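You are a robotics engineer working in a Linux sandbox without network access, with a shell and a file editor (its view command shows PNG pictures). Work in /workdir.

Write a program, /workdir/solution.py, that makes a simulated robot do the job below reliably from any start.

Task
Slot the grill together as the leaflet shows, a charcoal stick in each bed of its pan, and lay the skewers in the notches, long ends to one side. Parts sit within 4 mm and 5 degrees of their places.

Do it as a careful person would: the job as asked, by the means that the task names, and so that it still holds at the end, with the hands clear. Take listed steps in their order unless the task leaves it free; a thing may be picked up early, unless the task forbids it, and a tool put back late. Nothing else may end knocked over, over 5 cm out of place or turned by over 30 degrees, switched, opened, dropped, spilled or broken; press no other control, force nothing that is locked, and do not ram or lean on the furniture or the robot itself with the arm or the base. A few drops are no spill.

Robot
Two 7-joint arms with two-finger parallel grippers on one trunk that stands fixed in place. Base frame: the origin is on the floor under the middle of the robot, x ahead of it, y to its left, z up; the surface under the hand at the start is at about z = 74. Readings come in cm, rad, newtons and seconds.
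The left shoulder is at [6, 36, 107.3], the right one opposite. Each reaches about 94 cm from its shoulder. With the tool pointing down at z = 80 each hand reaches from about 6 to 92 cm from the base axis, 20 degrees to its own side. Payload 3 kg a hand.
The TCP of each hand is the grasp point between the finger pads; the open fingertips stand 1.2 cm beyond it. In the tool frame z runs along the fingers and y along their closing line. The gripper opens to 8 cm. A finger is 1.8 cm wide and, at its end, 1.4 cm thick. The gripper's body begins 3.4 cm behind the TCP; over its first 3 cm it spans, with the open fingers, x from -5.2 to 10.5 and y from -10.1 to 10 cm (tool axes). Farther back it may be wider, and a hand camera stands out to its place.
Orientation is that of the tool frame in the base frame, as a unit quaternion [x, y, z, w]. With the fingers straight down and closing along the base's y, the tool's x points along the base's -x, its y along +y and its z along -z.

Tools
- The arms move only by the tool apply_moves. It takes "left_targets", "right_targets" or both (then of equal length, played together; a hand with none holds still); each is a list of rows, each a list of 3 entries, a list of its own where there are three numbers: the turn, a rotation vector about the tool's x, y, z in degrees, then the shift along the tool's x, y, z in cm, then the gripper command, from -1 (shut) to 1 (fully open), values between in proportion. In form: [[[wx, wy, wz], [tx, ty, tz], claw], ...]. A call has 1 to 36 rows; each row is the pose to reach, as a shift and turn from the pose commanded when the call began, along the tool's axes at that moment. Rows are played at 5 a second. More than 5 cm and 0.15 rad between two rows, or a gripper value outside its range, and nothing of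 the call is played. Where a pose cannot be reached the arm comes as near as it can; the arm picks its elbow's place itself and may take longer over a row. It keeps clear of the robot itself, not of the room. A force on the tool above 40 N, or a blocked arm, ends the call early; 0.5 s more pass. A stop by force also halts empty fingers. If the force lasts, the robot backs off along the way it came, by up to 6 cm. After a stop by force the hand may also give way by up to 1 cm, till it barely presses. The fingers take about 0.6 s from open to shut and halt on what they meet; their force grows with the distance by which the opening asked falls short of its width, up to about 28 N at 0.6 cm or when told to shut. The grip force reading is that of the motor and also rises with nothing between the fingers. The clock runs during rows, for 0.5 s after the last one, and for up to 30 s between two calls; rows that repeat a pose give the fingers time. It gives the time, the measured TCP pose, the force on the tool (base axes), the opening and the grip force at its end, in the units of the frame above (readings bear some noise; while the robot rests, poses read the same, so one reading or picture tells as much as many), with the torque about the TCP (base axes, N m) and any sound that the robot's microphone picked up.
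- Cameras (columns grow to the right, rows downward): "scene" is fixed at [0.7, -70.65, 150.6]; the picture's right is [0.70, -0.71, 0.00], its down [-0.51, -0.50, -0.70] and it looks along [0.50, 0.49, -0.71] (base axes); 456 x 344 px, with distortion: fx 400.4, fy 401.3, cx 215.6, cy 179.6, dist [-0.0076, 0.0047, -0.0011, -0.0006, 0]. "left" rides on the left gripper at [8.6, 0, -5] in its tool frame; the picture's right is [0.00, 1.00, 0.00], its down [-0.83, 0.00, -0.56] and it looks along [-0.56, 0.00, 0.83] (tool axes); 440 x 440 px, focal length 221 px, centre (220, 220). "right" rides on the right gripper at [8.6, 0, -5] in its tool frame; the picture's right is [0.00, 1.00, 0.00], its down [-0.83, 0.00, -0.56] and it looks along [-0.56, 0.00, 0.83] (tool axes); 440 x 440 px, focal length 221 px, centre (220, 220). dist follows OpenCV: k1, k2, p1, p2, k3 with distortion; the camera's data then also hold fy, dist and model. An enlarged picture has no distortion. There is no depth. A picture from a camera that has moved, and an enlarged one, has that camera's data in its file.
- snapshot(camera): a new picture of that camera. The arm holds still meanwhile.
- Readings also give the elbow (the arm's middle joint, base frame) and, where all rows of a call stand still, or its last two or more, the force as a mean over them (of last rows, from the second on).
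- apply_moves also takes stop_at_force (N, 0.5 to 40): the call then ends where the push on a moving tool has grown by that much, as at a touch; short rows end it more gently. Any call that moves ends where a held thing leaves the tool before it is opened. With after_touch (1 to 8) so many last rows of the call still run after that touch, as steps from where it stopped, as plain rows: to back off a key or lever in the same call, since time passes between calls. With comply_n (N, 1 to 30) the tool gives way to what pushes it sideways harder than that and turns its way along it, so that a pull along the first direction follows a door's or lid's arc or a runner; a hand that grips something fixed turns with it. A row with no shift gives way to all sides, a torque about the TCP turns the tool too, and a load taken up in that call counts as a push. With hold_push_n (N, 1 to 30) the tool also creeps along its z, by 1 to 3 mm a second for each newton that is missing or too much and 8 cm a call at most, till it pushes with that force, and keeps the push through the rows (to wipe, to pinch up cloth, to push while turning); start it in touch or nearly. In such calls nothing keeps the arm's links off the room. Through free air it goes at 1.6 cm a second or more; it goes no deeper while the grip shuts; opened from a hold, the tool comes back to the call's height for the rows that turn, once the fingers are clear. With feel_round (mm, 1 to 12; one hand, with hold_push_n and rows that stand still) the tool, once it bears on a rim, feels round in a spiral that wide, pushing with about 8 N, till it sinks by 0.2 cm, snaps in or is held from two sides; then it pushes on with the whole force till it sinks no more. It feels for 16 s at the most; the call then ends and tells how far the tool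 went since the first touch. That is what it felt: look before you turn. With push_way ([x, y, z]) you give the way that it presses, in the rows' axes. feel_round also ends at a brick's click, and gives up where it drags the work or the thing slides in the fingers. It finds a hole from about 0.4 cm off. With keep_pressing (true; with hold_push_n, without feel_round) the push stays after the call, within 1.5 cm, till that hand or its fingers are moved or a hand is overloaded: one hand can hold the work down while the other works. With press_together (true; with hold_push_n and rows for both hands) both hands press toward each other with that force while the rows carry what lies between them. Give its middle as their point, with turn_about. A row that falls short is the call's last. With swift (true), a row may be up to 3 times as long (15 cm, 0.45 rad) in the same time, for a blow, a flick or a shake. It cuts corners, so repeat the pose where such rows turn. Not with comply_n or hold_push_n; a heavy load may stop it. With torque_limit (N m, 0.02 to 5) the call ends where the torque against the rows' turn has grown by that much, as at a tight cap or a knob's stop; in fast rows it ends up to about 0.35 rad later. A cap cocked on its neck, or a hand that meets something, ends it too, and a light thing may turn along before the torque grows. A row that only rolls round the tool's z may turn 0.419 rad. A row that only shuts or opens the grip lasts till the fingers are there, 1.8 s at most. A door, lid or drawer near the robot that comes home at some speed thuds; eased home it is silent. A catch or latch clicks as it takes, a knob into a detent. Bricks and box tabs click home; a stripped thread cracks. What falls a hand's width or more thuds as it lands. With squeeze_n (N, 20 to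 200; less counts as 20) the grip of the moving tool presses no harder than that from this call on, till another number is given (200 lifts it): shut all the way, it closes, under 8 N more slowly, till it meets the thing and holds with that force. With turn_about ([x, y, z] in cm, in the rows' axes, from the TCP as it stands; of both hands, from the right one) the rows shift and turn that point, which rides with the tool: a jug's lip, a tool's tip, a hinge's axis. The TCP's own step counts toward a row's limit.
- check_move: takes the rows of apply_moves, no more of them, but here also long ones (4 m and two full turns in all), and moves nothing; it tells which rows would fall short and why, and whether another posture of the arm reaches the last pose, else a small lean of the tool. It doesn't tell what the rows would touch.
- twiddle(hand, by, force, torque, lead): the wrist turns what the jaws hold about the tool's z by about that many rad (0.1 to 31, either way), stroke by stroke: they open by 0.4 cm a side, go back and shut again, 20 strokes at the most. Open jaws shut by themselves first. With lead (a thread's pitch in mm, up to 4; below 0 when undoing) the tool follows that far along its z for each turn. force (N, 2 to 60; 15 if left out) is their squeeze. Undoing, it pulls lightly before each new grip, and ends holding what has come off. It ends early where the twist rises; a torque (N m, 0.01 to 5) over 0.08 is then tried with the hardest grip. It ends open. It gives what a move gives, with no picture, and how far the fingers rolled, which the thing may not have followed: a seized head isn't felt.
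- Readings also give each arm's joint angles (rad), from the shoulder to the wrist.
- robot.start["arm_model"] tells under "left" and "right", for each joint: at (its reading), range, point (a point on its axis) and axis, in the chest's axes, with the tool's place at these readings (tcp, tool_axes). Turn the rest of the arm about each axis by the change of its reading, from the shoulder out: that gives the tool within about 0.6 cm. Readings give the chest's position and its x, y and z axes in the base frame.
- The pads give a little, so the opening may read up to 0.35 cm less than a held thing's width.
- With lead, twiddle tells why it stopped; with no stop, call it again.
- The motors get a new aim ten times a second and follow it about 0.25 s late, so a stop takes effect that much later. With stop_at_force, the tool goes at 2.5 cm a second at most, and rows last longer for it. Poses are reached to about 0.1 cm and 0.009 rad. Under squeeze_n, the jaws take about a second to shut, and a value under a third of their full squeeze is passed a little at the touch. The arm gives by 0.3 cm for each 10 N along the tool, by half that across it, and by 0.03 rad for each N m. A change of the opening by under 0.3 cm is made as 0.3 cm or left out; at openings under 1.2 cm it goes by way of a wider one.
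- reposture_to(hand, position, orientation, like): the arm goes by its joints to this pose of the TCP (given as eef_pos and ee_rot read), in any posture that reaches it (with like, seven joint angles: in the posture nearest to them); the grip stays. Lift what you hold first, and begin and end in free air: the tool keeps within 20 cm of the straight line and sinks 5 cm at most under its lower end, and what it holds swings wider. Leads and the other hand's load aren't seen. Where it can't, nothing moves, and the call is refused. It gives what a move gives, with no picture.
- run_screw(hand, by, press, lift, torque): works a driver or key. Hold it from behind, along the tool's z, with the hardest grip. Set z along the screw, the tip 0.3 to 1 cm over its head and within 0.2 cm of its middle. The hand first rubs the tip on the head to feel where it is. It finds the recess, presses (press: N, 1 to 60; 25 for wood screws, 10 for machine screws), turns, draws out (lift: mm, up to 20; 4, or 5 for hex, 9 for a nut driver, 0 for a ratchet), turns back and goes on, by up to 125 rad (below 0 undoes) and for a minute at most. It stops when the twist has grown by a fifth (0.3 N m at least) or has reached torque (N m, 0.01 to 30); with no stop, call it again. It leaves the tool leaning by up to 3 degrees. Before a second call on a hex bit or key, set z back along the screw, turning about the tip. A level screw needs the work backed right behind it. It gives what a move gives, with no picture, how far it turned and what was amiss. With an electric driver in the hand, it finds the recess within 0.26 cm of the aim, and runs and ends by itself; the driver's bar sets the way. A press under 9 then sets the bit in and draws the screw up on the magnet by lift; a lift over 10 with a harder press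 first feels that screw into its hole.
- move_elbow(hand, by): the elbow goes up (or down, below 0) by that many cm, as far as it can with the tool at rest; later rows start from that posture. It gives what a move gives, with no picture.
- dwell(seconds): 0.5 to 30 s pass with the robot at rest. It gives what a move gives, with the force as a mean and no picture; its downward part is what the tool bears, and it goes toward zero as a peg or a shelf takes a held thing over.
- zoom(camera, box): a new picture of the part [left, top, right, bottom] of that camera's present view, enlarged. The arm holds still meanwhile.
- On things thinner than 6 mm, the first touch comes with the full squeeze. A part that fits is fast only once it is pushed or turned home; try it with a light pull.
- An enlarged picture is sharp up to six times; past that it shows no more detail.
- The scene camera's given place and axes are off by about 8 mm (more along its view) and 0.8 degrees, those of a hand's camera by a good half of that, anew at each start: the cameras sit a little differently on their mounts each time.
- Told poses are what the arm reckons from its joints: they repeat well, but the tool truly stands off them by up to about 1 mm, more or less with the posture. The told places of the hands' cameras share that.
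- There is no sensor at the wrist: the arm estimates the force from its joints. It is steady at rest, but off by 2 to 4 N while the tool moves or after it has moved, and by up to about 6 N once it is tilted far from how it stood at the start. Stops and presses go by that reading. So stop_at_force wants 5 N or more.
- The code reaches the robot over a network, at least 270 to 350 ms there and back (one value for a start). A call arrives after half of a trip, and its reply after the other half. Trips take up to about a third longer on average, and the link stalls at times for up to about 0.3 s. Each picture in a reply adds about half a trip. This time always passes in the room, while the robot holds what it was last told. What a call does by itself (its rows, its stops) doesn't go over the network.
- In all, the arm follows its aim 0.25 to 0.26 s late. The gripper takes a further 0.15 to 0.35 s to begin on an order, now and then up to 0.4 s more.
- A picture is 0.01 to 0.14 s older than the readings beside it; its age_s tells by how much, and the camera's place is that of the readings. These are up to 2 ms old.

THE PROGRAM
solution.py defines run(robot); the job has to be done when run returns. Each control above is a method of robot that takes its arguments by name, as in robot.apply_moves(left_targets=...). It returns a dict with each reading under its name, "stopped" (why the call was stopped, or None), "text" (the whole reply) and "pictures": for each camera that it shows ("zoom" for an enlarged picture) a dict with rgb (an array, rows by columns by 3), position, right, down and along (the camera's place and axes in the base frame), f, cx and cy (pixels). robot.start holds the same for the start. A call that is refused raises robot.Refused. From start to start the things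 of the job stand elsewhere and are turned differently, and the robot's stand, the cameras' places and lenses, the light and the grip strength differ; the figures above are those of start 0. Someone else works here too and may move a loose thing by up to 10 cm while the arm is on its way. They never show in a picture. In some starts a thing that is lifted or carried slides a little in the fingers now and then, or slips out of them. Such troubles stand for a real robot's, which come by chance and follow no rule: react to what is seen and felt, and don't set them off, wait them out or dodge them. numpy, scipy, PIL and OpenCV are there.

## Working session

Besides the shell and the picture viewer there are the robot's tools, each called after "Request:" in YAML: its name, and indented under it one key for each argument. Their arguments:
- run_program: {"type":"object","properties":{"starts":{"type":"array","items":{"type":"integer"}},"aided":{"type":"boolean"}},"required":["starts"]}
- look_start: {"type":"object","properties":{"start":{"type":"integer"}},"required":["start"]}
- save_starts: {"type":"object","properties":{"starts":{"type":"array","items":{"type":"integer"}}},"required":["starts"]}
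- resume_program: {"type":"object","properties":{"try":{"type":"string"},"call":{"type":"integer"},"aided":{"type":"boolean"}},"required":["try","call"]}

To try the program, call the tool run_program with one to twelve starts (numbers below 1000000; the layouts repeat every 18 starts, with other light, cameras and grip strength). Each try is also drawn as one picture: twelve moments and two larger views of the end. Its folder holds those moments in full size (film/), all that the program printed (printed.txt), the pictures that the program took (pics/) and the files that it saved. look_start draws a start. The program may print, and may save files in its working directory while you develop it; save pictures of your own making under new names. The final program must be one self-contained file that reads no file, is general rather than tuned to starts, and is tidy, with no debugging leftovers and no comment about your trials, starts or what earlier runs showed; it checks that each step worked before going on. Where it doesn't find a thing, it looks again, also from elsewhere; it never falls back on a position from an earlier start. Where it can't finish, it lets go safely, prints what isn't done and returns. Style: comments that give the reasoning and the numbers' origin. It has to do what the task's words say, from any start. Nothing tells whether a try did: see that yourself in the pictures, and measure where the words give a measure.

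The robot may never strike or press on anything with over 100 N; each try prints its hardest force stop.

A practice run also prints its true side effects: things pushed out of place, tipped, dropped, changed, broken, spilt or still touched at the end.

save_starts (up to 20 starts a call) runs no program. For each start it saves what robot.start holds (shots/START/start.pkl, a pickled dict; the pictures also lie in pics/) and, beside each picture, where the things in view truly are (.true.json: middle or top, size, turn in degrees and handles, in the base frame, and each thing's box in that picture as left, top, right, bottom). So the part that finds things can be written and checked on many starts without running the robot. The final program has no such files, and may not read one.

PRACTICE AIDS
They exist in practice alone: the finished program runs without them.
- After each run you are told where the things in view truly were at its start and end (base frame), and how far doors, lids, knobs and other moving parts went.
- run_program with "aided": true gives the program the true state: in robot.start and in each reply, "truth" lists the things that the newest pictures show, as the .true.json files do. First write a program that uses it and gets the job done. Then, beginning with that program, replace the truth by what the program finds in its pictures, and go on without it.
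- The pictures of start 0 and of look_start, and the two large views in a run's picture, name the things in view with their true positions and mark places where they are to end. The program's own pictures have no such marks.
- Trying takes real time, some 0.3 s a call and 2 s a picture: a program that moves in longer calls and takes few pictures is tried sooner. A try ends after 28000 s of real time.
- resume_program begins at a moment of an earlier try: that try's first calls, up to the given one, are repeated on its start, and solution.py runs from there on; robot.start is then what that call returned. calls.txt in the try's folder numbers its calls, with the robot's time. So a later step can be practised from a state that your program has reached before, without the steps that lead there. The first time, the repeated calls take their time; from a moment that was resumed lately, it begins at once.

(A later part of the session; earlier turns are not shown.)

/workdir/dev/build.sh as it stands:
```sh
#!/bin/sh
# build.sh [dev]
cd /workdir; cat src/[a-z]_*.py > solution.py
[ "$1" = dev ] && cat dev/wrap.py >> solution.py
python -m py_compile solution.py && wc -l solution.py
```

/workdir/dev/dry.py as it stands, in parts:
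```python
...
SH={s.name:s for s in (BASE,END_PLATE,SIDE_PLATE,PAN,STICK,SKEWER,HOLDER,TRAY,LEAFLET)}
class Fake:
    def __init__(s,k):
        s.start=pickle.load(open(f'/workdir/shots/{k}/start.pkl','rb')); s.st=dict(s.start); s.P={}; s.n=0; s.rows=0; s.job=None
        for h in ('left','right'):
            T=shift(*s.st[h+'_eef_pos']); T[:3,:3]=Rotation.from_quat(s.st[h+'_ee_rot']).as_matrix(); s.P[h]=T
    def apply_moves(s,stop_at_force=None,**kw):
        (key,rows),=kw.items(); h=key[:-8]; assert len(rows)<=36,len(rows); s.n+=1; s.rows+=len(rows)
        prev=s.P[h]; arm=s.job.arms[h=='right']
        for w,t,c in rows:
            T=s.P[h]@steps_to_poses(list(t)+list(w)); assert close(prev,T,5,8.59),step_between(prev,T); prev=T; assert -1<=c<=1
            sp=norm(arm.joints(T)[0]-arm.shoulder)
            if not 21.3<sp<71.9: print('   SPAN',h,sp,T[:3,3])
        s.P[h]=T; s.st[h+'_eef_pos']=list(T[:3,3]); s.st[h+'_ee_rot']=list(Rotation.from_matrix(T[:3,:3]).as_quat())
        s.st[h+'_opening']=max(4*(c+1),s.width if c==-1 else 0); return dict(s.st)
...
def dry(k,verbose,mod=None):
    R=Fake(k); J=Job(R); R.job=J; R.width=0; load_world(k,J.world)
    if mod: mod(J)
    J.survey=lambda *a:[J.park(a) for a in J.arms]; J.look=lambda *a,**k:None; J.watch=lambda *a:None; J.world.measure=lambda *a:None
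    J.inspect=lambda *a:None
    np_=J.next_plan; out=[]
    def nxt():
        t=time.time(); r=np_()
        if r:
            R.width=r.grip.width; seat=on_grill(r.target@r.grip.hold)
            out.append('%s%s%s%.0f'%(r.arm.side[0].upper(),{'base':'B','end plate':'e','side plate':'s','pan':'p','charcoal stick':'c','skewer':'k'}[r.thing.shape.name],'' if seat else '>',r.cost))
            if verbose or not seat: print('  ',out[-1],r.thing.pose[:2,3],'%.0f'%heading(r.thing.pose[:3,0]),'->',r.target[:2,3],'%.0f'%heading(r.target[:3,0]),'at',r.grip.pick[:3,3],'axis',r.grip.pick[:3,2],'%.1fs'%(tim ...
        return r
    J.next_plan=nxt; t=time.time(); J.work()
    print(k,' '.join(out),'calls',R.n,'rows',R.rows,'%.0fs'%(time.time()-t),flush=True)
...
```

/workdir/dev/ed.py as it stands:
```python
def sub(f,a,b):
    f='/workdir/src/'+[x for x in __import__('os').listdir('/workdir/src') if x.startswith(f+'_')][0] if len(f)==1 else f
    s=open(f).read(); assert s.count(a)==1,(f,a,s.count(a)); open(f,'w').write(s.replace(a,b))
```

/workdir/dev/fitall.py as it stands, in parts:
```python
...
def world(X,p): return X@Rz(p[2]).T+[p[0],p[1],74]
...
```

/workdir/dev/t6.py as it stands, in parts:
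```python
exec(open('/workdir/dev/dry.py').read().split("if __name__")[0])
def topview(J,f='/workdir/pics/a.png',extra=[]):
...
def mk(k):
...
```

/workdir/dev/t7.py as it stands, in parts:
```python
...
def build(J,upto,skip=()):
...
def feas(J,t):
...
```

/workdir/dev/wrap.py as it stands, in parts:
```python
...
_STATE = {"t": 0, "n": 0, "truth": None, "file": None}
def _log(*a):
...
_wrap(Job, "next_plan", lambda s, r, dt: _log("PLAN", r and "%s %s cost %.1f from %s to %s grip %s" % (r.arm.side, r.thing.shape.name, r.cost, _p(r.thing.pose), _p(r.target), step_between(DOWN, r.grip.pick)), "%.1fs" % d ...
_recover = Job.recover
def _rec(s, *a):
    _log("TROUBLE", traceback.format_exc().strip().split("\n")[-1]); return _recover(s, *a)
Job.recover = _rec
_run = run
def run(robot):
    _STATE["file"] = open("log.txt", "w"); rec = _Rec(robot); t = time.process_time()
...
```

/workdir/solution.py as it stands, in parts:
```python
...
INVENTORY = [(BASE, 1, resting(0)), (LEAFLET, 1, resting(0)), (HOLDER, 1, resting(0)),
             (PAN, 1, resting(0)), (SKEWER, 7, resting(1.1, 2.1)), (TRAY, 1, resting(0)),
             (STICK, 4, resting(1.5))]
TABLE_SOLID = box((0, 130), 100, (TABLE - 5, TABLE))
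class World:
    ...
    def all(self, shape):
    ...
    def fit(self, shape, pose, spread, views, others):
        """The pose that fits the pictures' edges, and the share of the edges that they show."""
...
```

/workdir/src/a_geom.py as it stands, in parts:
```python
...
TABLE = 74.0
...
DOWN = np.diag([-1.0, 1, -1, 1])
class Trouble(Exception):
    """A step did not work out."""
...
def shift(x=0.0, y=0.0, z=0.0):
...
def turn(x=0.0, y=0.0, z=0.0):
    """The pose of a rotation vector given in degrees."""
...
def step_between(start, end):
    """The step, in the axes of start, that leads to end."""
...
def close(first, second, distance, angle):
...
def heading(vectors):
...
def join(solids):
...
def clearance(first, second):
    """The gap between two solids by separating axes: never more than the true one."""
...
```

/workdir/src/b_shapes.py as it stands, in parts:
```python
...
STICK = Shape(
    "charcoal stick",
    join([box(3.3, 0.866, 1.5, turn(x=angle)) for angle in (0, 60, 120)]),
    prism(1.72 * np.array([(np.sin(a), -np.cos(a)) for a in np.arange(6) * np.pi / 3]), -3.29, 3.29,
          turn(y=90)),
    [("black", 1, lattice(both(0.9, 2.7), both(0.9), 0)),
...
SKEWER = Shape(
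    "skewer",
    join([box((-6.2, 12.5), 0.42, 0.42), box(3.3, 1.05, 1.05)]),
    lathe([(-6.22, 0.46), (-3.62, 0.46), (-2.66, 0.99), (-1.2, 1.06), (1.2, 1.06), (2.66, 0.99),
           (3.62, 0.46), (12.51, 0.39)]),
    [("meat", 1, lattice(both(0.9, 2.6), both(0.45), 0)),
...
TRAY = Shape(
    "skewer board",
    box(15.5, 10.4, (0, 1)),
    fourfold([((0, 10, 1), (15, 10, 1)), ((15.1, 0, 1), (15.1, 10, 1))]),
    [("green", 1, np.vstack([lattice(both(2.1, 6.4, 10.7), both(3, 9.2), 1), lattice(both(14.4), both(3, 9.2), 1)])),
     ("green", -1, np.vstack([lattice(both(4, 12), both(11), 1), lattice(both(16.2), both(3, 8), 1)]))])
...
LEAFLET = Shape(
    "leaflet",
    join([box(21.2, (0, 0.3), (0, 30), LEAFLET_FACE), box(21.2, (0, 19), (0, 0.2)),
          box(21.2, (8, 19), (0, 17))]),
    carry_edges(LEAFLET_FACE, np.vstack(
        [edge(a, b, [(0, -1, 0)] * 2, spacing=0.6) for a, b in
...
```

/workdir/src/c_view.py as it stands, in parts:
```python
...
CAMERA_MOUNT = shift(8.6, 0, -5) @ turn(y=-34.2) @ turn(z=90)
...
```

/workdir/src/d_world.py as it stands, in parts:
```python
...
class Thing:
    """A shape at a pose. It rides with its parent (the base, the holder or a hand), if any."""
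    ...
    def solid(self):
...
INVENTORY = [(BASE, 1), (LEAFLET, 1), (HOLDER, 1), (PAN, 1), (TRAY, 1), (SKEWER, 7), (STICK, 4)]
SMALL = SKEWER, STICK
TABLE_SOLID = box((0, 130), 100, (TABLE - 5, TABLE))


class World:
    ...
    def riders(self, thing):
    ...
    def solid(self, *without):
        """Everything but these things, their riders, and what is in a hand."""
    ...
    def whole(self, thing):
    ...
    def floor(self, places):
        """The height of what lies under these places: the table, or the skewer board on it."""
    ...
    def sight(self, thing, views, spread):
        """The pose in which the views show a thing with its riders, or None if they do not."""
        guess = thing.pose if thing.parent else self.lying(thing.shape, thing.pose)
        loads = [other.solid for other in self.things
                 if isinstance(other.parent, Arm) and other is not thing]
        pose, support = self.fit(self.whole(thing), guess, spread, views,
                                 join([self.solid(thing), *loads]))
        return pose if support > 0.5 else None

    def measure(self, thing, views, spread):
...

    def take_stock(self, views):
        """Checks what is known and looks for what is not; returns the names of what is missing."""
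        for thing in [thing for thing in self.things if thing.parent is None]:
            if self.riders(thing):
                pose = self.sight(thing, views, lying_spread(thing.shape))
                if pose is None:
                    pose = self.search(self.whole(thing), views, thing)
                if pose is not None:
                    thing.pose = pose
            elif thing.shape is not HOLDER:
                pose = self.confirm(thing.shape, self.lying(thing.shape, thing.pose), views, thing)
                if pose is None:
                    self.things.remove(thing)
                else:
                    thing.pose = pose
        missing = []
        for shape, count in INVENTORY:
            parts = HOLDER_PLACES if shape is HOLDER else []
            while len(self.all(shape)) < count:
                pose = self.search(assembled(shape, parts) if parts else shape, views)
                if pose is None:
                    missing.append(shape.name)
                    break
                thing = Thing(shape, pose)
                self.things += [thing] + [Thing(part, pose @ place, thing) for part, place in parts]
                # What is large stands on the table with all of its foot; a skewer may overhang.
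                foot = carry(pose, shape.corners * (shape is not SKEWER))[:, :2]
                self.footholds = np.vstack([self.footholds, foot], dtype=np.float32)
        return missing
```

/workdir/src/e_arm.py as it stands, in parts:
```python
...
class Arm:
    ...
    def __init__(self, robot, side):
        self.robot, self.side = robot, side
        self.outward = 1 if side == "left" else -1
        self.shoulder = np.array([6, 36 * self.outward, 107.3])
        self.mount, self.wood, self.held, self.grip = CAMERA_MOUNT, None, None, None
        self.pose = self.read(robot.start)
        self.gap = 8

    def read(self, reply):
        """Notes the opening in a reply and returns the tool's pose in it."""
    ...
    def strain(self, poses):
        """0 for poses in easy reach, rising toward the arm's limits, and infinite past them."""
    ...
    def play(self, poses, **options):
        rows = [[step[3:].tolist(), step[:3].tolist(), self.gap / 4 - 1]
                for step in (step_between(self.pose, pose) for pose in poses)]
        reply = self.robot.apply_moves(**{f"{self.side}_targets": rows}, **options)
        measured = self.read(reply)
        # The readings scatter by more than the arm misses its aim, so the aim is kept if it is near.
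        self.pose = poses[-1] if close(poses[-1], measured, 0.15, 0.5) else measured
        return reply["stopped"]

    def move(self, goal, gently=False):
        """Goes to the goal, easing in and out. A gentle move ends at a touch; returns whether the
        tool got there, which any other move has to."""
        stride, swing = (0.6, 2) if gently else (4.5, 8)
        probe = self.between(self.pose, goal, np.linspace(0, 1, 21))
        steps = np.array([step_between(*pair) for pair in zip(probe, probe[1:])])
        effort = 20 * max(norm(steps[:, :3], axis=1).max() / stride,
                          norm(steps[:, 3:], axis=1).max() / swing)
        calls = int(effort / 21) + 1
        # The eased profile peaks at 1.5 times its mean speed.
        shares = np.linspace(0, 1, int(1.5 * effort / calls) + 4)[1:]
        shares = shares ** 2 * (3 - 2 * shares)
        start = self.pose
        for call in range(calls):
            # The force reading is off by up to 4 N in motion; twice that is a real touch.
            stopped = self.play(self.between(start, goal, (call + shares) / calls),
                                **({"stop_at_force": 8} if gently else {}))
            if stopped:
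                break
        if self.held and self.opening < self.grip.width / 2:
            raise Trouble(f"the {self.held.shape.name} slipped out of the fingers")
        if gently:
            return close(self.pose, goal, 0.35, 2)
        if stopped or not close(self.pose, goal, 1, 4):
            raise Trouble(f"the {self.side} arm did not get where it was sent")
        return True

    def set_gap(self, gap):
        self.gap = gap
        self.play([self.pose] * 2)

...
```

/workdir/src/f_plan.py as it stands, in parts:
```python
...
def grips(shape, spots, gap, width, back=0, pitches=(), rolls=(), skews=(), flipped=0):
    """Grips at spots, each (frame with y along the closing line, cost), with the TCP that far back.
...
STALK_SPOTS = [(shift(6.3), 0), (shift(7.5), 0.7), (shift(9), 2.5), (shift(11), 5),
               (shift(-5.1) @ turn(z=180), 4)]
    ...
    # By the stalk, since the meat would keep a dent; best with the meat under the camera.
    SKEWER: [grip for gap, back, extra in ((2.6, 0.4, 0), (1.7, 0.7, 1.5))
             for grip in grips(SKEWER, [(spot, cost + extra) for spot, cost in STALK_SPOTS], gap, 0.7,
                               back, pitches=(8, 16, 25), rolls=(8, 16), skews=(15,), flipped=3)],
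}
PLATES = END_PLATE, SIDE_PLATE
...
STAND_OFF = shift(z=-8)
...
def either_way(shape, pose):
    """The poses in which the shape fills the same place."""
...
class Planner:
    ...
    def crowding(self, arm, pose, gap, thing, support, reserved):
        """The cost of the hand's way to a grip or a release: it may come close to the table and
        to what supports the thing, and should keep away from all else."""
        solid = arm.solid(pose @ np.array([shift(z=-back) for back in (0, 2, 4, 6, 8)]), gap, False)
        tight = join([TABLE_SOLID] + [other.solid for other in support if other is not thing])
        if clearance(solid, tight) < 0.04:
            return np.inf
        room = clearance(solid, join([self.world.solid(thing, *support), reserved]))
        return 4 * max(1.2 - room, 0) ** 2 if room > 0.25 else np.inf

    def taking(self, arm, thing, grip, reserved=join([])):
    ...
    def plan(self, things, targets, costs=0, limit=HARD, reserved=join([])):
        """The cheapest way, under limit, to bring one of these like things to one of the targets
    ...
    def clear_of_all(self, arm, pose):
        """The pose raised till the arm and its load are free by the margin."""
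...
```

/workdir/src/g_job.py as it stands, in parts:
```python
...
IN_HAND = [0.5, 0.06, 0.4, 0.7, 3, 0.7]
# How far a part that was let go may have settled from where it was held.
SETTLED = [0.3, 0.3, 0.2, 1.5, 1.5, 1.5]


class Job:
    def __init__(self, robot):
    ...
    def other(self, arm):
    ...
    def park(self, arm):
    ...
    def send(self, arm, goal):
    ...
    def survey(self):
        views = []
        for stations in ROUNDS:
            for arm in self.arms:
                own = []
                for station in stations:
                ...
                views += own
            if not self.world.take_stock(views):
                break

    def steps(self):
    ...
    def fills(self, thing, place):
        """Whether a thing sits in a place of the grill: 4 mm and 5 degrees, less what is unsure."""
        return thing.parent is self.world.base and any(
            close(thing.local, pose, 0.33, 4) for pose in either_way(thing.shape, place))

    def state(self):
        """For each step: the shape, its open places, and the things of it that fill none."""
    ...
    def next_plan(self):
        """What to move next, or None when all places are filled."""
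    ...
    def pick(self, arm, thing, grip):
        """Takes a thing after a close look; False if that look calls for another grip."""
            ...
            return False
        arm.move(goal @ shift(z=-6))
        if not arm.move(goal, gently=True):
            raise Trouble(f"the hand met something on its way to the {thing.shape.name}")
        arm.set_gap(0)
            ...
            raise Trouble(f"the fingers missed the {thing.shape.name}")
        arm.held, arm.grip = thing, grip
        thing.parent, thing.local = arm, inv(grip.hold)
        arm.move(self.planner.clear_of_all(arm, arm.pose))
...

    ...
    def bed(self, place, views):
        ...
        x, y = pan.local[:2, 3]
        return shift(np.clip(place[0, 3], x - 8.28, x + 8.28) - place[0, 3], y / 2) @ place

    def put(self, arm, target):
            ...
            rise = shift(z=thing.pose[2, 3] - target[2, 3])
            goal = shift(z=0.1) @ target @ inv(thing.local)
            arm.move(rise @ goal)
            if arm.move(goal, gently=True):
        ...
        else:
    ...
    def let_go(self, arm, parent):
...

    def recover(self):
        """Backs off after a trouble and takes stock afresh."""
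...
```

```bash
cd /workdir; cat > /tmp/e3.py <<'EOF'
exec(open('/workdir/dev/ed.py').read())
sub('d','''        pose, support = self.fit(self.whole(thing), guess, spread, views,
                                 join([self.solid(thing), *loads]))
        return pose if support > 0.5 else None
''','''        shape, others = self.whole(thing), join([self.solid(thing), *loads])
        best, bar = None, 0.5
        # After a middling fit it may be farther off than thought, but that has to fit much better.
        for scale in (1, 3):
            pose, support = self.fit(shape, guess, np.multiply(spread, scale), views, others)
            if support > bar:
                best, bar = pose, support + 0.12
            if bar > 0.9:
                break
            bar = max(bar, 0.62)
        return best
''')
sub('e','''        reply = self.robot.apply_moves(**{f"{self.side}_targets": rows}, **options)
''','''        try:
            reply = self.robot.apply_moves(**{f"{self.side}_targets": rows}, **options)
        except self.robot.Refused as refusal:
            raise Trouble(f"the {self.side} arm refused a move ({refusal})") from refusal
''')
sub('e','''        if self.held and self.opening < self.grip.width / 2:
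            raise Trouble(f"the {self.held.shape.name} slipped out of the fingers")
''','''        if self.lost_hold():
            raise Trouble(f"the {self.held.shape.name} slipped out of the fingers")
''')
sub('e','''    def set_gap(self, gap):
''','''    def lost_hold(self):
        return self.held and self.opening < self.grip.width / 2

    def set_gap(self, gap):
''')
sub('e','''        self.mount, self.wood, self.held, self.grip = CAMERA_MOUNT, None, None, None
''','''        self.mount, self.wood = CAMERA_MOUNT, None
        # What it holds, by which grip, and that thing as it was before it was taken.
        self.held = self.grip = self.origin = None
''')
s=open('/workdir/src/g_job.py').read()
i=s.index('    def recover(self):')
s=s[:i]+'''    def put_back(self, arm):
        """Sets what a hand holds down where it came from, gently till it touches."""
        goal = arm.origin.pose @ inv(arm.held.local)
        self.send(arm, self.planner.clear_of_all(arm, goal))
        arm.move(goal, gently=True)
        self.let_go(arm, arm.origin.parent)

    def back_off(self):
        """Brings the hands clear of the work, and notes whether they still hold what they did."""
        for arm in self.arms:
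            if arm.held:
                arm.set_gap(0)
            if arm.lost_hold():
                self.world.things.remove(arm.held)
                arm.held = None
            if arm.pose[2, 3] < TABLE + 22:
                arm.move(self.planner.clear_of_all(arm, arm.pose))

    def work(self):
        """Moves part after part. It surveys the table first, after any trouble, and to check the
        result, and it gives up after five troubles in a row or four moves for each part."""
        troubles = moves = 0
        while troubles < 5 and moves < 64:
            try:
                self.back_off()
                for arm in self.arms:
                    # A new grip may help; but a plate goes back into its holder only at need.
                    if arm.held and troubles > (3 if arm.held.shape in PLATES else 1):
                        self.put_back(arm)
                self.survey()
                surveyed = moves
                while moves < 64 and (plan := self.next_plan()):
                    moves += 1
                    if plan.arm.held or self.pick(plan.arm, plan.thing, plan.grip):
                        self.put(plan.arm, plan.target)
                        troubles = 0
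                if moves == surveyed:
                    return
            except Trouble as trouble:
                print(f"Trouble: {trouble}.")
                troubles += 1

    def finish(self):
        """Leaves the hands empty and out of the way, and tells what is not done."""
        try:
            self.back_off()
            for arm in self.arms:
                if arm.held:
                    self.put_back(arm)
                self.park(arm)
        except Trouble as trouble:
            print(f"The hands are not clear: {trouble}.")
        if self.world.base is None:
            print("Not done: the grill's base was not found.")
            return
        undone = [f"{len(places)} x {shape.name}" for shape, places, _ in self.state() if places]
        print(f"Not done: {', '.join(undone)}." if undone else "The grill is built and laid.")


def run(robot):
    job = Job(robot)
    try:
        job.work()
    finally:
        job.finish()
'''
open('/workdir/src/g_job.py','w').write(s)
sub('g','''        arm.held, arm.grip = thing, grip
        thing.parent''','''        arm.held, arm.grip, arm.origin = thing, grip, Thing(thing.shape, thing.pose, thing.parent)
        thing.parent''')
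sub('g','''        arm.move(goal @ shift(z=-6))
        if not arm.move(goal, gently=True):
''','''        thing.failed.append(id(grip))
        arm.move(goal @ shift(z=-6))
        if not arm.move(goal, gently=True):
''')
sub('g','''        arm.held, arm.grip, arm.origin''','''        thing.failed.pop()
        arm.held, arm.grip, arm.origin''')
sub('g','''        return thing.parent is self.world.base and any(
            close(thing.local, pose, 0.33, 4) for pose in either_way(thing.shape, place))
''','''        steps = (step_between(pose, thing.local) for pose in either_way(thing.shape, place))
        return thing.parent is self.world.base and any(
            max(norm(step[:2]), abs(step[2])) < 0.35 and norm(step[3:]) < 4.5 for step in steps)
''')
sub('g','x - 8.28, x + 8.28','x - 8.35, x + 8.35')
sub('g','''            goal = shift(z=0.1) @ target @ inv(thing.local)
''','''            goal = shift(z=0.03) @ target @ inv(thing.local)
''')
sub('g','''            if not self.world.take_stock(views):
                break
''','''            if not self.world.take_stock(views):
                break
''')
sub('d','''        missing = []
        for shape, count in INVENTORY:
''','''        self.check_grill(views)
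        missing = []
        for shape, count in INVENTORY:
''')
sub('d','''    def take_stock(self, views):
''','''    def check_grill(self, views):
        """Checks the parts on the grill. A close look has told their places better than a survey
        does, so they count as moved only if they are far off."""
        for thing in self.riders(self.base) if self.base else []:
            pose = self.sight(thing, views, SETTLED)

    def take_stock(self, views):
''')
sub('g','''# How far a part that was let go may have settled from where it was held.
SETTLED = [0.3, 0.3, 0.2, 1.5, 1.5, 1.5]
''','')
sub('d','''SMALL = SKEWER, STICK
''','''SMALL = SKEWER, STICK
# How far a part that was let go may have settled from where it was held.
SETTLED = [0.3, 0.3, 0.2, 1.5, 1.5, 1.5]
''')
sub('/workdir/dev/wrap.py','''_recover = Job.recover
def _rec(s, *a):
    _log("TROUBLE", traceback.format_exc().strip().split("\\n")[-1]); return _recover(s, *a)
Job.recover = _rec
''','''def _tinit(s, *a):
    Exception.__init__(s, *a); _log("TROUBLE", *a); print("#%d" % _STATE["n"], end=" ")
Trouble.__init__ = _tinit
''')
sub('/workdir/dev/dry.py','''    J.next_plan=nxt; t=time.time(); J.work()''','''    J.next_plan=nxt; t=time.time(); J.work(); J.finish()''')
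sub('/workdir/dev/dry.py','''class Fake:
''','''class Fake:
    class Refused(Exception): pass
''')
EOF
python /tmp/e3.py; (timeout 570 python dev/dry.py q 0 15 8 17 > /tmp/dryA.txt 2>&1 &  timeout 570 python dev/dry.py q 6 9 1 3 16 14 > /tmp/dryB.txt 2>&1; wait); cat /tmp/dryA.txt /tmp/dryB.txt | cut -c1-170
```

```text
   Rk>6 [ 56.56 -33.27] 180 -> [ 60. -36.] 180 at [6.3 0.  0.7] axis [ 0.  0. -1.] 5.6s
   Rk>5 [ 60. -36.] 180 -> [36.  3.] -150 at [6.3 0.  0.7] axis [ 0.  0. -1.] 4.5s
   Lc>4 [53.5  23.91] 162 -> [60. 33.] 180 at [ 0.  -0.8  0.4] axis [ 0.  0. -1.] 9.1s
   Rc>6 [31.97 13.28] -79 -> [ 39. -12.] -120 at [-0.   -0.14  0.38] axis [ 0.    0.34 -0.94] 2.3s
The grill is built and laid.
0 Rk>6 Rk>5 Re0 Re0 Lp0 Lc0 Lc1 Lc>4 Lc0 Rc>6 Lc0 Rs0 Rs0 Rk0 Rk0 Rk1 Rk1 Rk0 Rk1 Rk1 calls 297 rows 2930 36s
   Lc>12 [92.41 18.16] 33 -> [72. 45.] -120 at [-2.53  0.07  0.52] axis [ 0.53 -0.11 -0.84] 0.4s
   Lc>5 [88.07 47.81] -92 -> [84. 45.] -90 at [-0.   -0.87  0.39] axis [ 0.    0.17 -0.98] 1.9s
   Lc>13 [93.36 36.31] -139 -> [84. 45.] 180 at [ 1.36 -0.12  0.55] axis [-0.43  0.2  -0.88] 1.8s
Trouble: there is no way to get a skewer to its place.
Trouble: there is no way to get a skewer to its place.
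Trouble: there is no way to get a skewer to its place.
Trouble: there is no way to get a skewer to its place.
Trouble: there is no way to get a skewer to its place.
Not done: 1 x skewer.
15 Lc>12 Le1 Le0 Lp0 Lc0 Lc5 Lc>5 Lc0 Lc>13 Lc0 Ls1 Ls0 Rk1 Rk1 Rk0 Rk1 Rk1 Rk0 calls 274 rows 2717 45s
The grill is built and laid.
8 Re1 Re0 Lp0 Rc0 Lc0 Rc0 Lc0 Rs0 Rs0 Rk0 Rk1 Rk1 Rk1 Rk1 Rk1 Rk5 calls 238 rows 2322 18s
   LB>4 [74.13 -0.28] -174 -> [66.63  2.72] -174 at [12.5  0.   3.1] axis [ 0.  0. -1.] 2.5s
   Lc>11 [72.4  15.66] -153 -> [45. 15.] 120 at [0.   0.14 0.38] axis [-0.   -0.34 -0.94] 5.8s
   Lc>4 [84.48 16.79] 146 -> [ 48. -27.] 180 at [ 0.09 -0.    0.61] axis [-0.14  0.   -0.99] 1.9s
   Rk>5 [ 40.16 -38.05] -77 -> [ 48. -24.] 0 at [6.3 0.  0.7] axis [ 0.  0. -1.] 1.0s
The grill is built and laid.
17 LB>4 Lc>11 Lc>4 Le1 Le0 Lp0 Lc0 Lc0 Lc1 Rc4 Ls0 Ls0 Rk3 Rk2 Rk3 Rk4 Rk3 Rk3 Rk>5 Lk0 calls 290 rows 2549 26s
   RB>7 [ 75.07 -11.62] -179 -> [ 70.57 -10.12] -119 at [12.5  0.   3.1] axis [ 0.  0. -1.] 2.9s
   Lc>15 [83.15  4.53] -47 -> [75. 27.] -60 at [-2.44  0.17  0.55] axis [ 0.38 -0.27 -0.88] 2.3s
   Lc>5 [89.1  25.37] -92 -> [75. 27.] -150 at [-0.   -0.14  0.38] axis [ 0.    0.34 -0.94] 1.5s
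The grill is built and laid.
6 RB>7 Re0 Le0 Rp0 Lc1 Rc1 Lc>15 Lc0 Lc>5 Lc1 Rs0 Rs0 Rk1 Rk0 Rk1 Rk1 Rk1 Rk0 Rk0 calls 292 rows 2838 21s
   LB>2 [75.36  4.94] 90 -> [73.86  4.94] 90 at [12.5  0.   3.1] axis [ 0.  0. -1.] 3.4s
The grill is built and laid.
9 LB>2 Le1 Le0 Rp0 Lc0 Lc2 Lc6 Lc6 Ls0 Ls0 Rk1 Rk1 Rk2 Rk2 Rk2 Rk3 Rk2 calls 258 rows 2636 19s
   Lc>12 [86.26  5.58] 43 -> [69. 39.] -150 at [-0.31  0.14  0.52] axis [ 0.49 -0.23 -0.84] 0.8s
The grill is built and laid.
1 Lc>12 Re0 Re0 Lp0 Lc0 Lc0 Lc0 Lc2 Ls0 Ls0 Rk1 Rk1 Rk1 Rk0 Rk1 Rk1 Rk0 calls 259 rows 2705 12s
   Lc>8 [70.76 27.04] -101 -> [78.  6.] -120 at [1.34 0.05 0.57] axis [-0.38 -0.08 -0.92] 3.6s
   Rk>10 [ 42.19 -31.79] 80 -> [45. 24.] 150 at [-5.   -0.    0.69] axis [-0.14  0.   -0.99] 15.5s
The grill is built and laid.
3 Lc>8 Le0 Le0 Lp0 Lc0 Rc0 Lc0 Lc0 Ls0 Ls0 Rk1 Rk0 Rk1 Rk0 Rk1 Rk3 Rk>10 Rk0 calls 276 rows 2828 40s
   Lc>5 [85.84  3.4 ] -4 -> [78. 18.] 90 at [-0.29  0.    0.55] axis [ 0.47 -0.   -0.88] 0.7s
   Rk>6 [ 39.75 -39.65] 74 -> [ 48. -21.] 180 at [-5.1  0.   0.4] axis [ 0.  0. -1.] 1.5s
The grill is built and laid.
16 Lc>5 Re0 Re0 Rp0 Lc1 Lc2 Lc2 Lc3 Rs0 Ls0 Rk1 Rk0 Rk1 Rk0 Rk1 Rk0 Rk>6 Lk0 calls 275 rows 2888 16s
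   Lc>6 [35.29 12.76] 125 -> [36.  0.] 90 at [-2.44  0.    0.57] axis [ 0.39 -0.   -0.92] 5.7s
   Rk>8 [ 67.16 -31.65] 86 -> [72.  0.] 120 at [-5.1   0.1   0.69] axis [-0.   -0.14 -0.99] 4.2s
The grill is built and laid.
14 Le0 Re0 Lp0 Lc0 Lc0 Rc2 Lc>6 Lc0 Rs0 Ls0 Rk1 Rk1 Rk0 Rk2 Rk2 Rk2 Rk>8 Rk6 calls 274 rows 2841 52s
```

```bash
cd /workdir; cat > dev/t8.py <<'EOF'
exec(open('/workdir/dev/t7.py').read().rsplit("if __name__=='__main__':",1)[0])
J=mk(15); t=max(J.world.all(SKEWER),key=lambda t:t.pose[0,3]); print(t.pose[:3,3],heading(t.pose[:3,0]),t.pose[2,0], J.world.floor(t.pose[None,:3,3]))
print([(x.shape.name,x.pose[:3,3],heading(x.pose[:3,0])) for x in J.world.things if x.shape in (TRAY,LEAFLET)])
F=feas(J,t); print(len(F))
for f in sorted(F,key=lambda f:sum(f[1:3]))[:60:3]:
    g=f[4]; arm=J.arms[f[0]=='right']; pose=t.pose@g.pick
    solid = arm.solid(pose @ np.array([shift(z=-back) for back in (0, 2, 4, 6, 8)]), g.gap, False)
    print(f[:4],g.gap,g.pick[:3,3],pose[:3,2],{x.shape.name:round(float(clearance(solid,x.solid)),2) for x in J.world.things if x is not t and clearance(solid,x.solid)<1},'table %.2f'%clearance(solid,TABLE_SOLID))
EOF
python dev/t8.py; grep -A22 "== start 15" dev/tab.txt | grep skewer | cut -c1-100; ls runs | tail -20
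```

```text
[ 86.1  -29.21  75.05] -82.76161875675463 0.004963420235336657 [74.]
[('leaflet', array([ 92.72, -30.08,  74.06]), np.float64(-96.32397729361317)), ('skewer board', array([ 68.02, -31.65,  73.88]), np.float64(178.07741167577277))]
634
('right', 1.3, 0.0, inf) 2.6 [ 6.3  -0.06  0.4 ] [ 0.14  0.01 -0.99] {'leaflet': -1.42, 'skewer board': 0.72, 'skewer': 0.85} table -0.08
('right', 2.3, 0.2, inf) 2.6 [ 6.36 -0.06  0.39] [ 0.12  0.15 -0.98] {'leaflet': -1.68, 'skewer board': 0.73, 'skewer': 0.56} table -0.22
('right', 3.0, 0.0, inf) 2.6 [ 7.44 -0.06  0.39] [ 0.15 -0.13 -0.98] {'leaflet': -1.44, 'skewer board': 0.64, 'skewer': 0.58} table -0.22
('right', 3.3, 0.2, inf) 2.6 [ 6.19 -0.05  0.38] [ 0.17 -0.26 -0.95] {'leaflet': -1.0, 'skewer board': 0.45, 'skewer': 0.24} table -0.35
('right', 3.7, 0.0, inf) 2.6 [ 6.24 -0.11  0.38] [ 0.29 -0.11 -0.95] {'leaflet': 0.08, 'skewer board': 0.17, 'skewer': -0.86} table -0.56
('right', 3.8, 0.2, inf) 2.6 [ 9.   -0.06  0.4 ] [ 0.14  0.01 -0.99] {'leaflet': -1.99, 'skewer board': 0.81, 'skewer': 0.85} table -0.07
('right', 4.2, 0.0, inf) 1.7 [ 6.3  -0.19  0.67] [ 0.27  0.03 -0.96] {'leaflet': 0.02, 'skewer board': 0.74, 'skewer': -0.35} table -0.01
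('right', 4.4, 0.0, inf) 2.6 [ 7.56 -0.11  0.38] [ 0.25  0.17 -0.95] {'leaflet': -0.72, 'skewer board': 0.49, 'skewer': -0.71} table -0.54
('right', 4.5, 0.0, inf) 1.7 [ 7.4  -0.1   0.69] [ 0.15 -0.13 -0.98] {'leaflet': -1.27, 'skewer board': 1.0, 'skewer': 0.87} table 0.13
('right', 4.8, 0.1, inf) 2.6 [ 8.94 -0.06  0.39] [ 0.15 -0.13 -0.98] {'leaflet': -1.76, 'skewer board': 0.65, 'skewer': 0.57} table -0.21
('right', 4.0, 1.0, inf) 2.6 [ 7.61 -0.05  0.38] [ 0.1   0.29 -0.95] {'leaflet': -2.22, 'skewer board': 0.82, 'skewer': 0.42} table -0.34
('right', 5.0, 0.1, inf) 2.6 [ 7.5  -0.06  0.4 ] [ 0.14  0.01 -0.99] {'leaflet': -1.67, 'skewer board': 0.8, 'skewer': 0.85} table -0.08
('right', 5.2, 0.0, inf) 1.7 [ 6.4  -0.19  0.67] [ 0.25  0.17 -0.95] {'leaflet': -0.28, 'skewer board': 0.91, 'skewer': -0.63} table -0.14
('right', 5.3, 0.0, inf) 2.6 [ 6.24 -0.06  0.39] [ 0.15 -0.13 -0.98] {'leaflet': -1.19, 'skewer board': 0.63, 'skewer': 0.58} table -0.23
('right', 5.3, 0.1, inf) 1.7 [ 9.   -0.1   0.69] [ 0.14  0.01 -0.99] {'leaflet': -1.83} table 0.29
('right', 5.4, 0.1, inf) 2.6 [ 7.39 -0.11  0.37] [ 0.3  -0.24 -0.92] {'leaflet': 0.03, 'skewer board': 0.22, 'skewer': -0.95} table -0.67
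('right', 5.5, 0.1, inf) 1.7 [ 7.31 -0.09  0.67] [ 0.17 -0.26 -0.95] {'leaflet': -1.08, 'skewer board': 0.81, 'skewer': 0.52} table 0.00
('right', 5.3, 0.5, inf) 2.775 [ 6.34 -0.07  0.39] [ 0.16  0.11 -0.98] {'leaflet': -1.37, 'skewer board': 0.63, 'skewer': 0.53} table -0.23
('right', 5.8, 0.1, inf) 1.875 [ 6.33 -0.09  0.69] [ 0.13  0.05 -0.99] {'leaflet': -0.86, 'skewer board': 0.98} table 0.27
('right', 5.9, 0.0, inf) 1.7 [ 7.6  -0.19  0.67] [ 0.25  0.17 -0.95] {'leaflet': -0.53, 'skewer': -0.52} table -0.13
    pork skewer [54.9, -31.6, 76.1] [2.2, 18.7, 2.2] -2.0 0 
    pork skewer [59.2, -31.7, 76.1] [2.2, 18.7, 2.2] -2.0 0 
    pork skewer [63.5, -31.9, 76.1] [2.2, 18.7, 2.2] -2.0 0 
    pork skewer [67.8, -32.0, 76.1] [2.2, 18.7, 2.2] -2.0 0 
    pork skewer [72.1, -32.1, 76.1] [2.2, 18.7, 2.2] -2.0 0 
    pork skewer [76.4, -32.3, 76.1] [2.2, 18.7, 2.2] -2.0 0 
008_start7
008_start8
009_start10
009_start11
009_start12
009_start13
009_start14
009_start15
009_start16
009_start17
009_start9
010_start2
011_start2
012_start10
012_start12
012_start2
012_start3
013_start2
014_start15
015_start15
```

```bash
cd /workdir; cat > dev/t8.py <<'EOF'
exec(open('/workdir/dev/t7.py').read().rsplit("if __name__=='__main__':",1)[0])
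J=mk(15); t=max(J.world.all(SKEWER),key=lambda t:t.pose[0,3]); build(J,5,[t]); arm=J.arms[1]
out=[]
for (spot,c),back,pitch,roll,skew,flip in itertools.product(STALK_SPOTS,(.7,.85),(0,-8,8,-16,16),(0,8,12,16,20,24,-8,-12,-16,-20,-24),(0,15,-15),(0,1)):
    pick=spot@turn(z=skew)@turn(x=roll)@turn(z=180*flip)@DOWN@turn(y=pitch)@shift(z=-back); pose=t.pose@pick
    if not np.isfinite(arm.strain(pose)+arm.strain(pose@STAND_OFF)): continue
    solid = arm.solid(pose @ np.array([shift(z=-b) for b in (0, 2, 4, 6, 8)]), 1.7+abs(skew)*.7/60, False)
    out.append((round(float(clearance(solid,J.world.solid(t))),2),round(float(clearance(solid,TABLE_SOLID)),2),spot[0,3],back,pitch,roll,skew,flip,round(float(arm.strain(pose)),1)))
for o in sorted(out,key=lambda o:-min(o[0]-.25,2*o[1]))[:14]: print(o)
EOF
python dev/t8.py
```

```text
(0.44, 0.12, np.float64(6.3), 0.85, 0, 16, 15, 0, 0.0)
(0.44, 0.12, np.float64(6.3), 0.85, 0, 16, 15, 1, 0.0)
(0.55, 0.01, np.float64(7.5), 0.85, 0, 20, 0, 0, 0.0)
(0.55, 0.01, np.float64(7.5), 0.85, 0, 20, 0, 1, 0.0)
(0.25, 0.11, np.float64(6.3), 0.85, 0, 16, -15, 0, 0.1)
(0.25, 0.11, np.float64(6.3), 0.85, 0, 16, -15, 1, 0.0)
(0.67, 0.0, np.float64(6.3), 0.85, 0, 20, 0, 0, 0.0)
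(0.67, 0.0, np.float64(6.3), 0.85, 0, 20, 0, 1, 0.0)
(0.23, 0.01, np.float64(9.0), 0.85, 0, 20, 0, 0, 0.0)
(0.23, 0.01, np.float64(9.0), 0.85, 0, 20, 0, 1, 0.0)
(0.38, -0.01, np.float64(6.3), 0.85, -8, 16, 0, 0, 0.0)
(0.38, -0.01, np.float64(6.3), 0.85, 8, 16, 0, 1, 0.0)
(0.29, -0.01, np.float64(7.5), 0.85, -16, 12, 15, 0, 0.0)
(0.29, -0.01, np.float64(7.5), 0.85, 16, 12, 15, 1, 0.0)
```

```bash
cd /workdir; cat > /tmp/e4.py <<'EOF'
exec(open('/workdir/dev/ed.py').read())
sub('f','''    SKEWER: [grip for gap, back, extra in ((2.6, 0.4, 0), (1.7, 0.7, 1.5))
             for grip in grips(SKEWER, [(spot, cost + extra) for spot, cost in STALK_SPOTS], gap, 0.7,
                               back, pitches=(8, 16, 25), rolls=(8, 16), skews=(15,), flipped=3)],
''','''    # The more the hand is rolled, the shallower and narrower it has to grip to stay off the table.
    SKEWER: [grip for gap, back, rolls, extra in
             ((2.6, 0.4, (8,), 0), (1.7, 0.7, (8, 16), 1.5), (1.6, 0.82, (20,), 3))
             for grip in grips(SKEWER, [(spot, cost + extra) for spot, cost in STALK_SPOTS], gap, 0.7,
                               back, pitches=(8, 16, 25), rolls=rolls, skews=(15,), flipped=3)],
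''')
sub('f','''        tight = join([TABLE_SOLID] + [other.solid for other in support if other is not thing])
        if clearance(solid, tight) < 0.04:
            return np.inf
        room = clearance(solid, join([self.world.solid(thing, *support), reserved]))
        return 4 * max(1.2 - room, 0) ** 2 if room > 0.25 else np.inf
''','''        # The fingertips are rounded, so the corners of their boxes may dip into the table a little.
        height = clearance(solid, TABLE_SOLID)
        tight = join(other.solid for other in support if other is not thing)
        if height < -0.08 or clearance(solid, tight) < 0.04:
            return np.inf
        room = clearance(solid, join([self.world.solid(thing, *support), reserved]))
        return 4 * max(1.2 - room, 0) ** 2 + 20 * max(0.05 - height, 0) if room > 0.25 else np.inf
''')
EOF
python /tmp/e4.py; timeout 570 python dev/dry.py q 15 | cut -c1-170; dev/build.sh dev
```

```text
   Lc>12 [92.41 18.16] 33 -> [72. 45.] -120 at [-2.53  0.07  0.52] axis [ 0.53 -0.11 -0.84] 0.4s
   Lc>5 [88.07 47.81] -92 -> [84. 45.] -90 at [-0.   -0.87  0.39] axis [ 0.    0.17 -0.98] 2.3s
   Lc>13 [93.36 36.31] -139 -> [84. 45.] 180 at [ 1.36 -0.12  0.55] axis [-0.43  0.2  -0.88] 1.9s
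   Rk>10 [ 86.1  -29.21] -83 -> [ 54. -12.] 150 at [ 6.3  -0.28  0.77] axis [ 0.    0.34 -0.94] 0.9s
The grill is built and laid.
15 Lc>12 Le1 Le0 Lp0 Lc0 Lc5 Lc>5 Lc0 Lc>13 Lc0 Ls1 Ls0 Rk1 Rk1 Rk0 Rk1 Rk1 Rk0 Rk>10 Lk0 calls 305 rows 3031 26s
1644 solution.py
```

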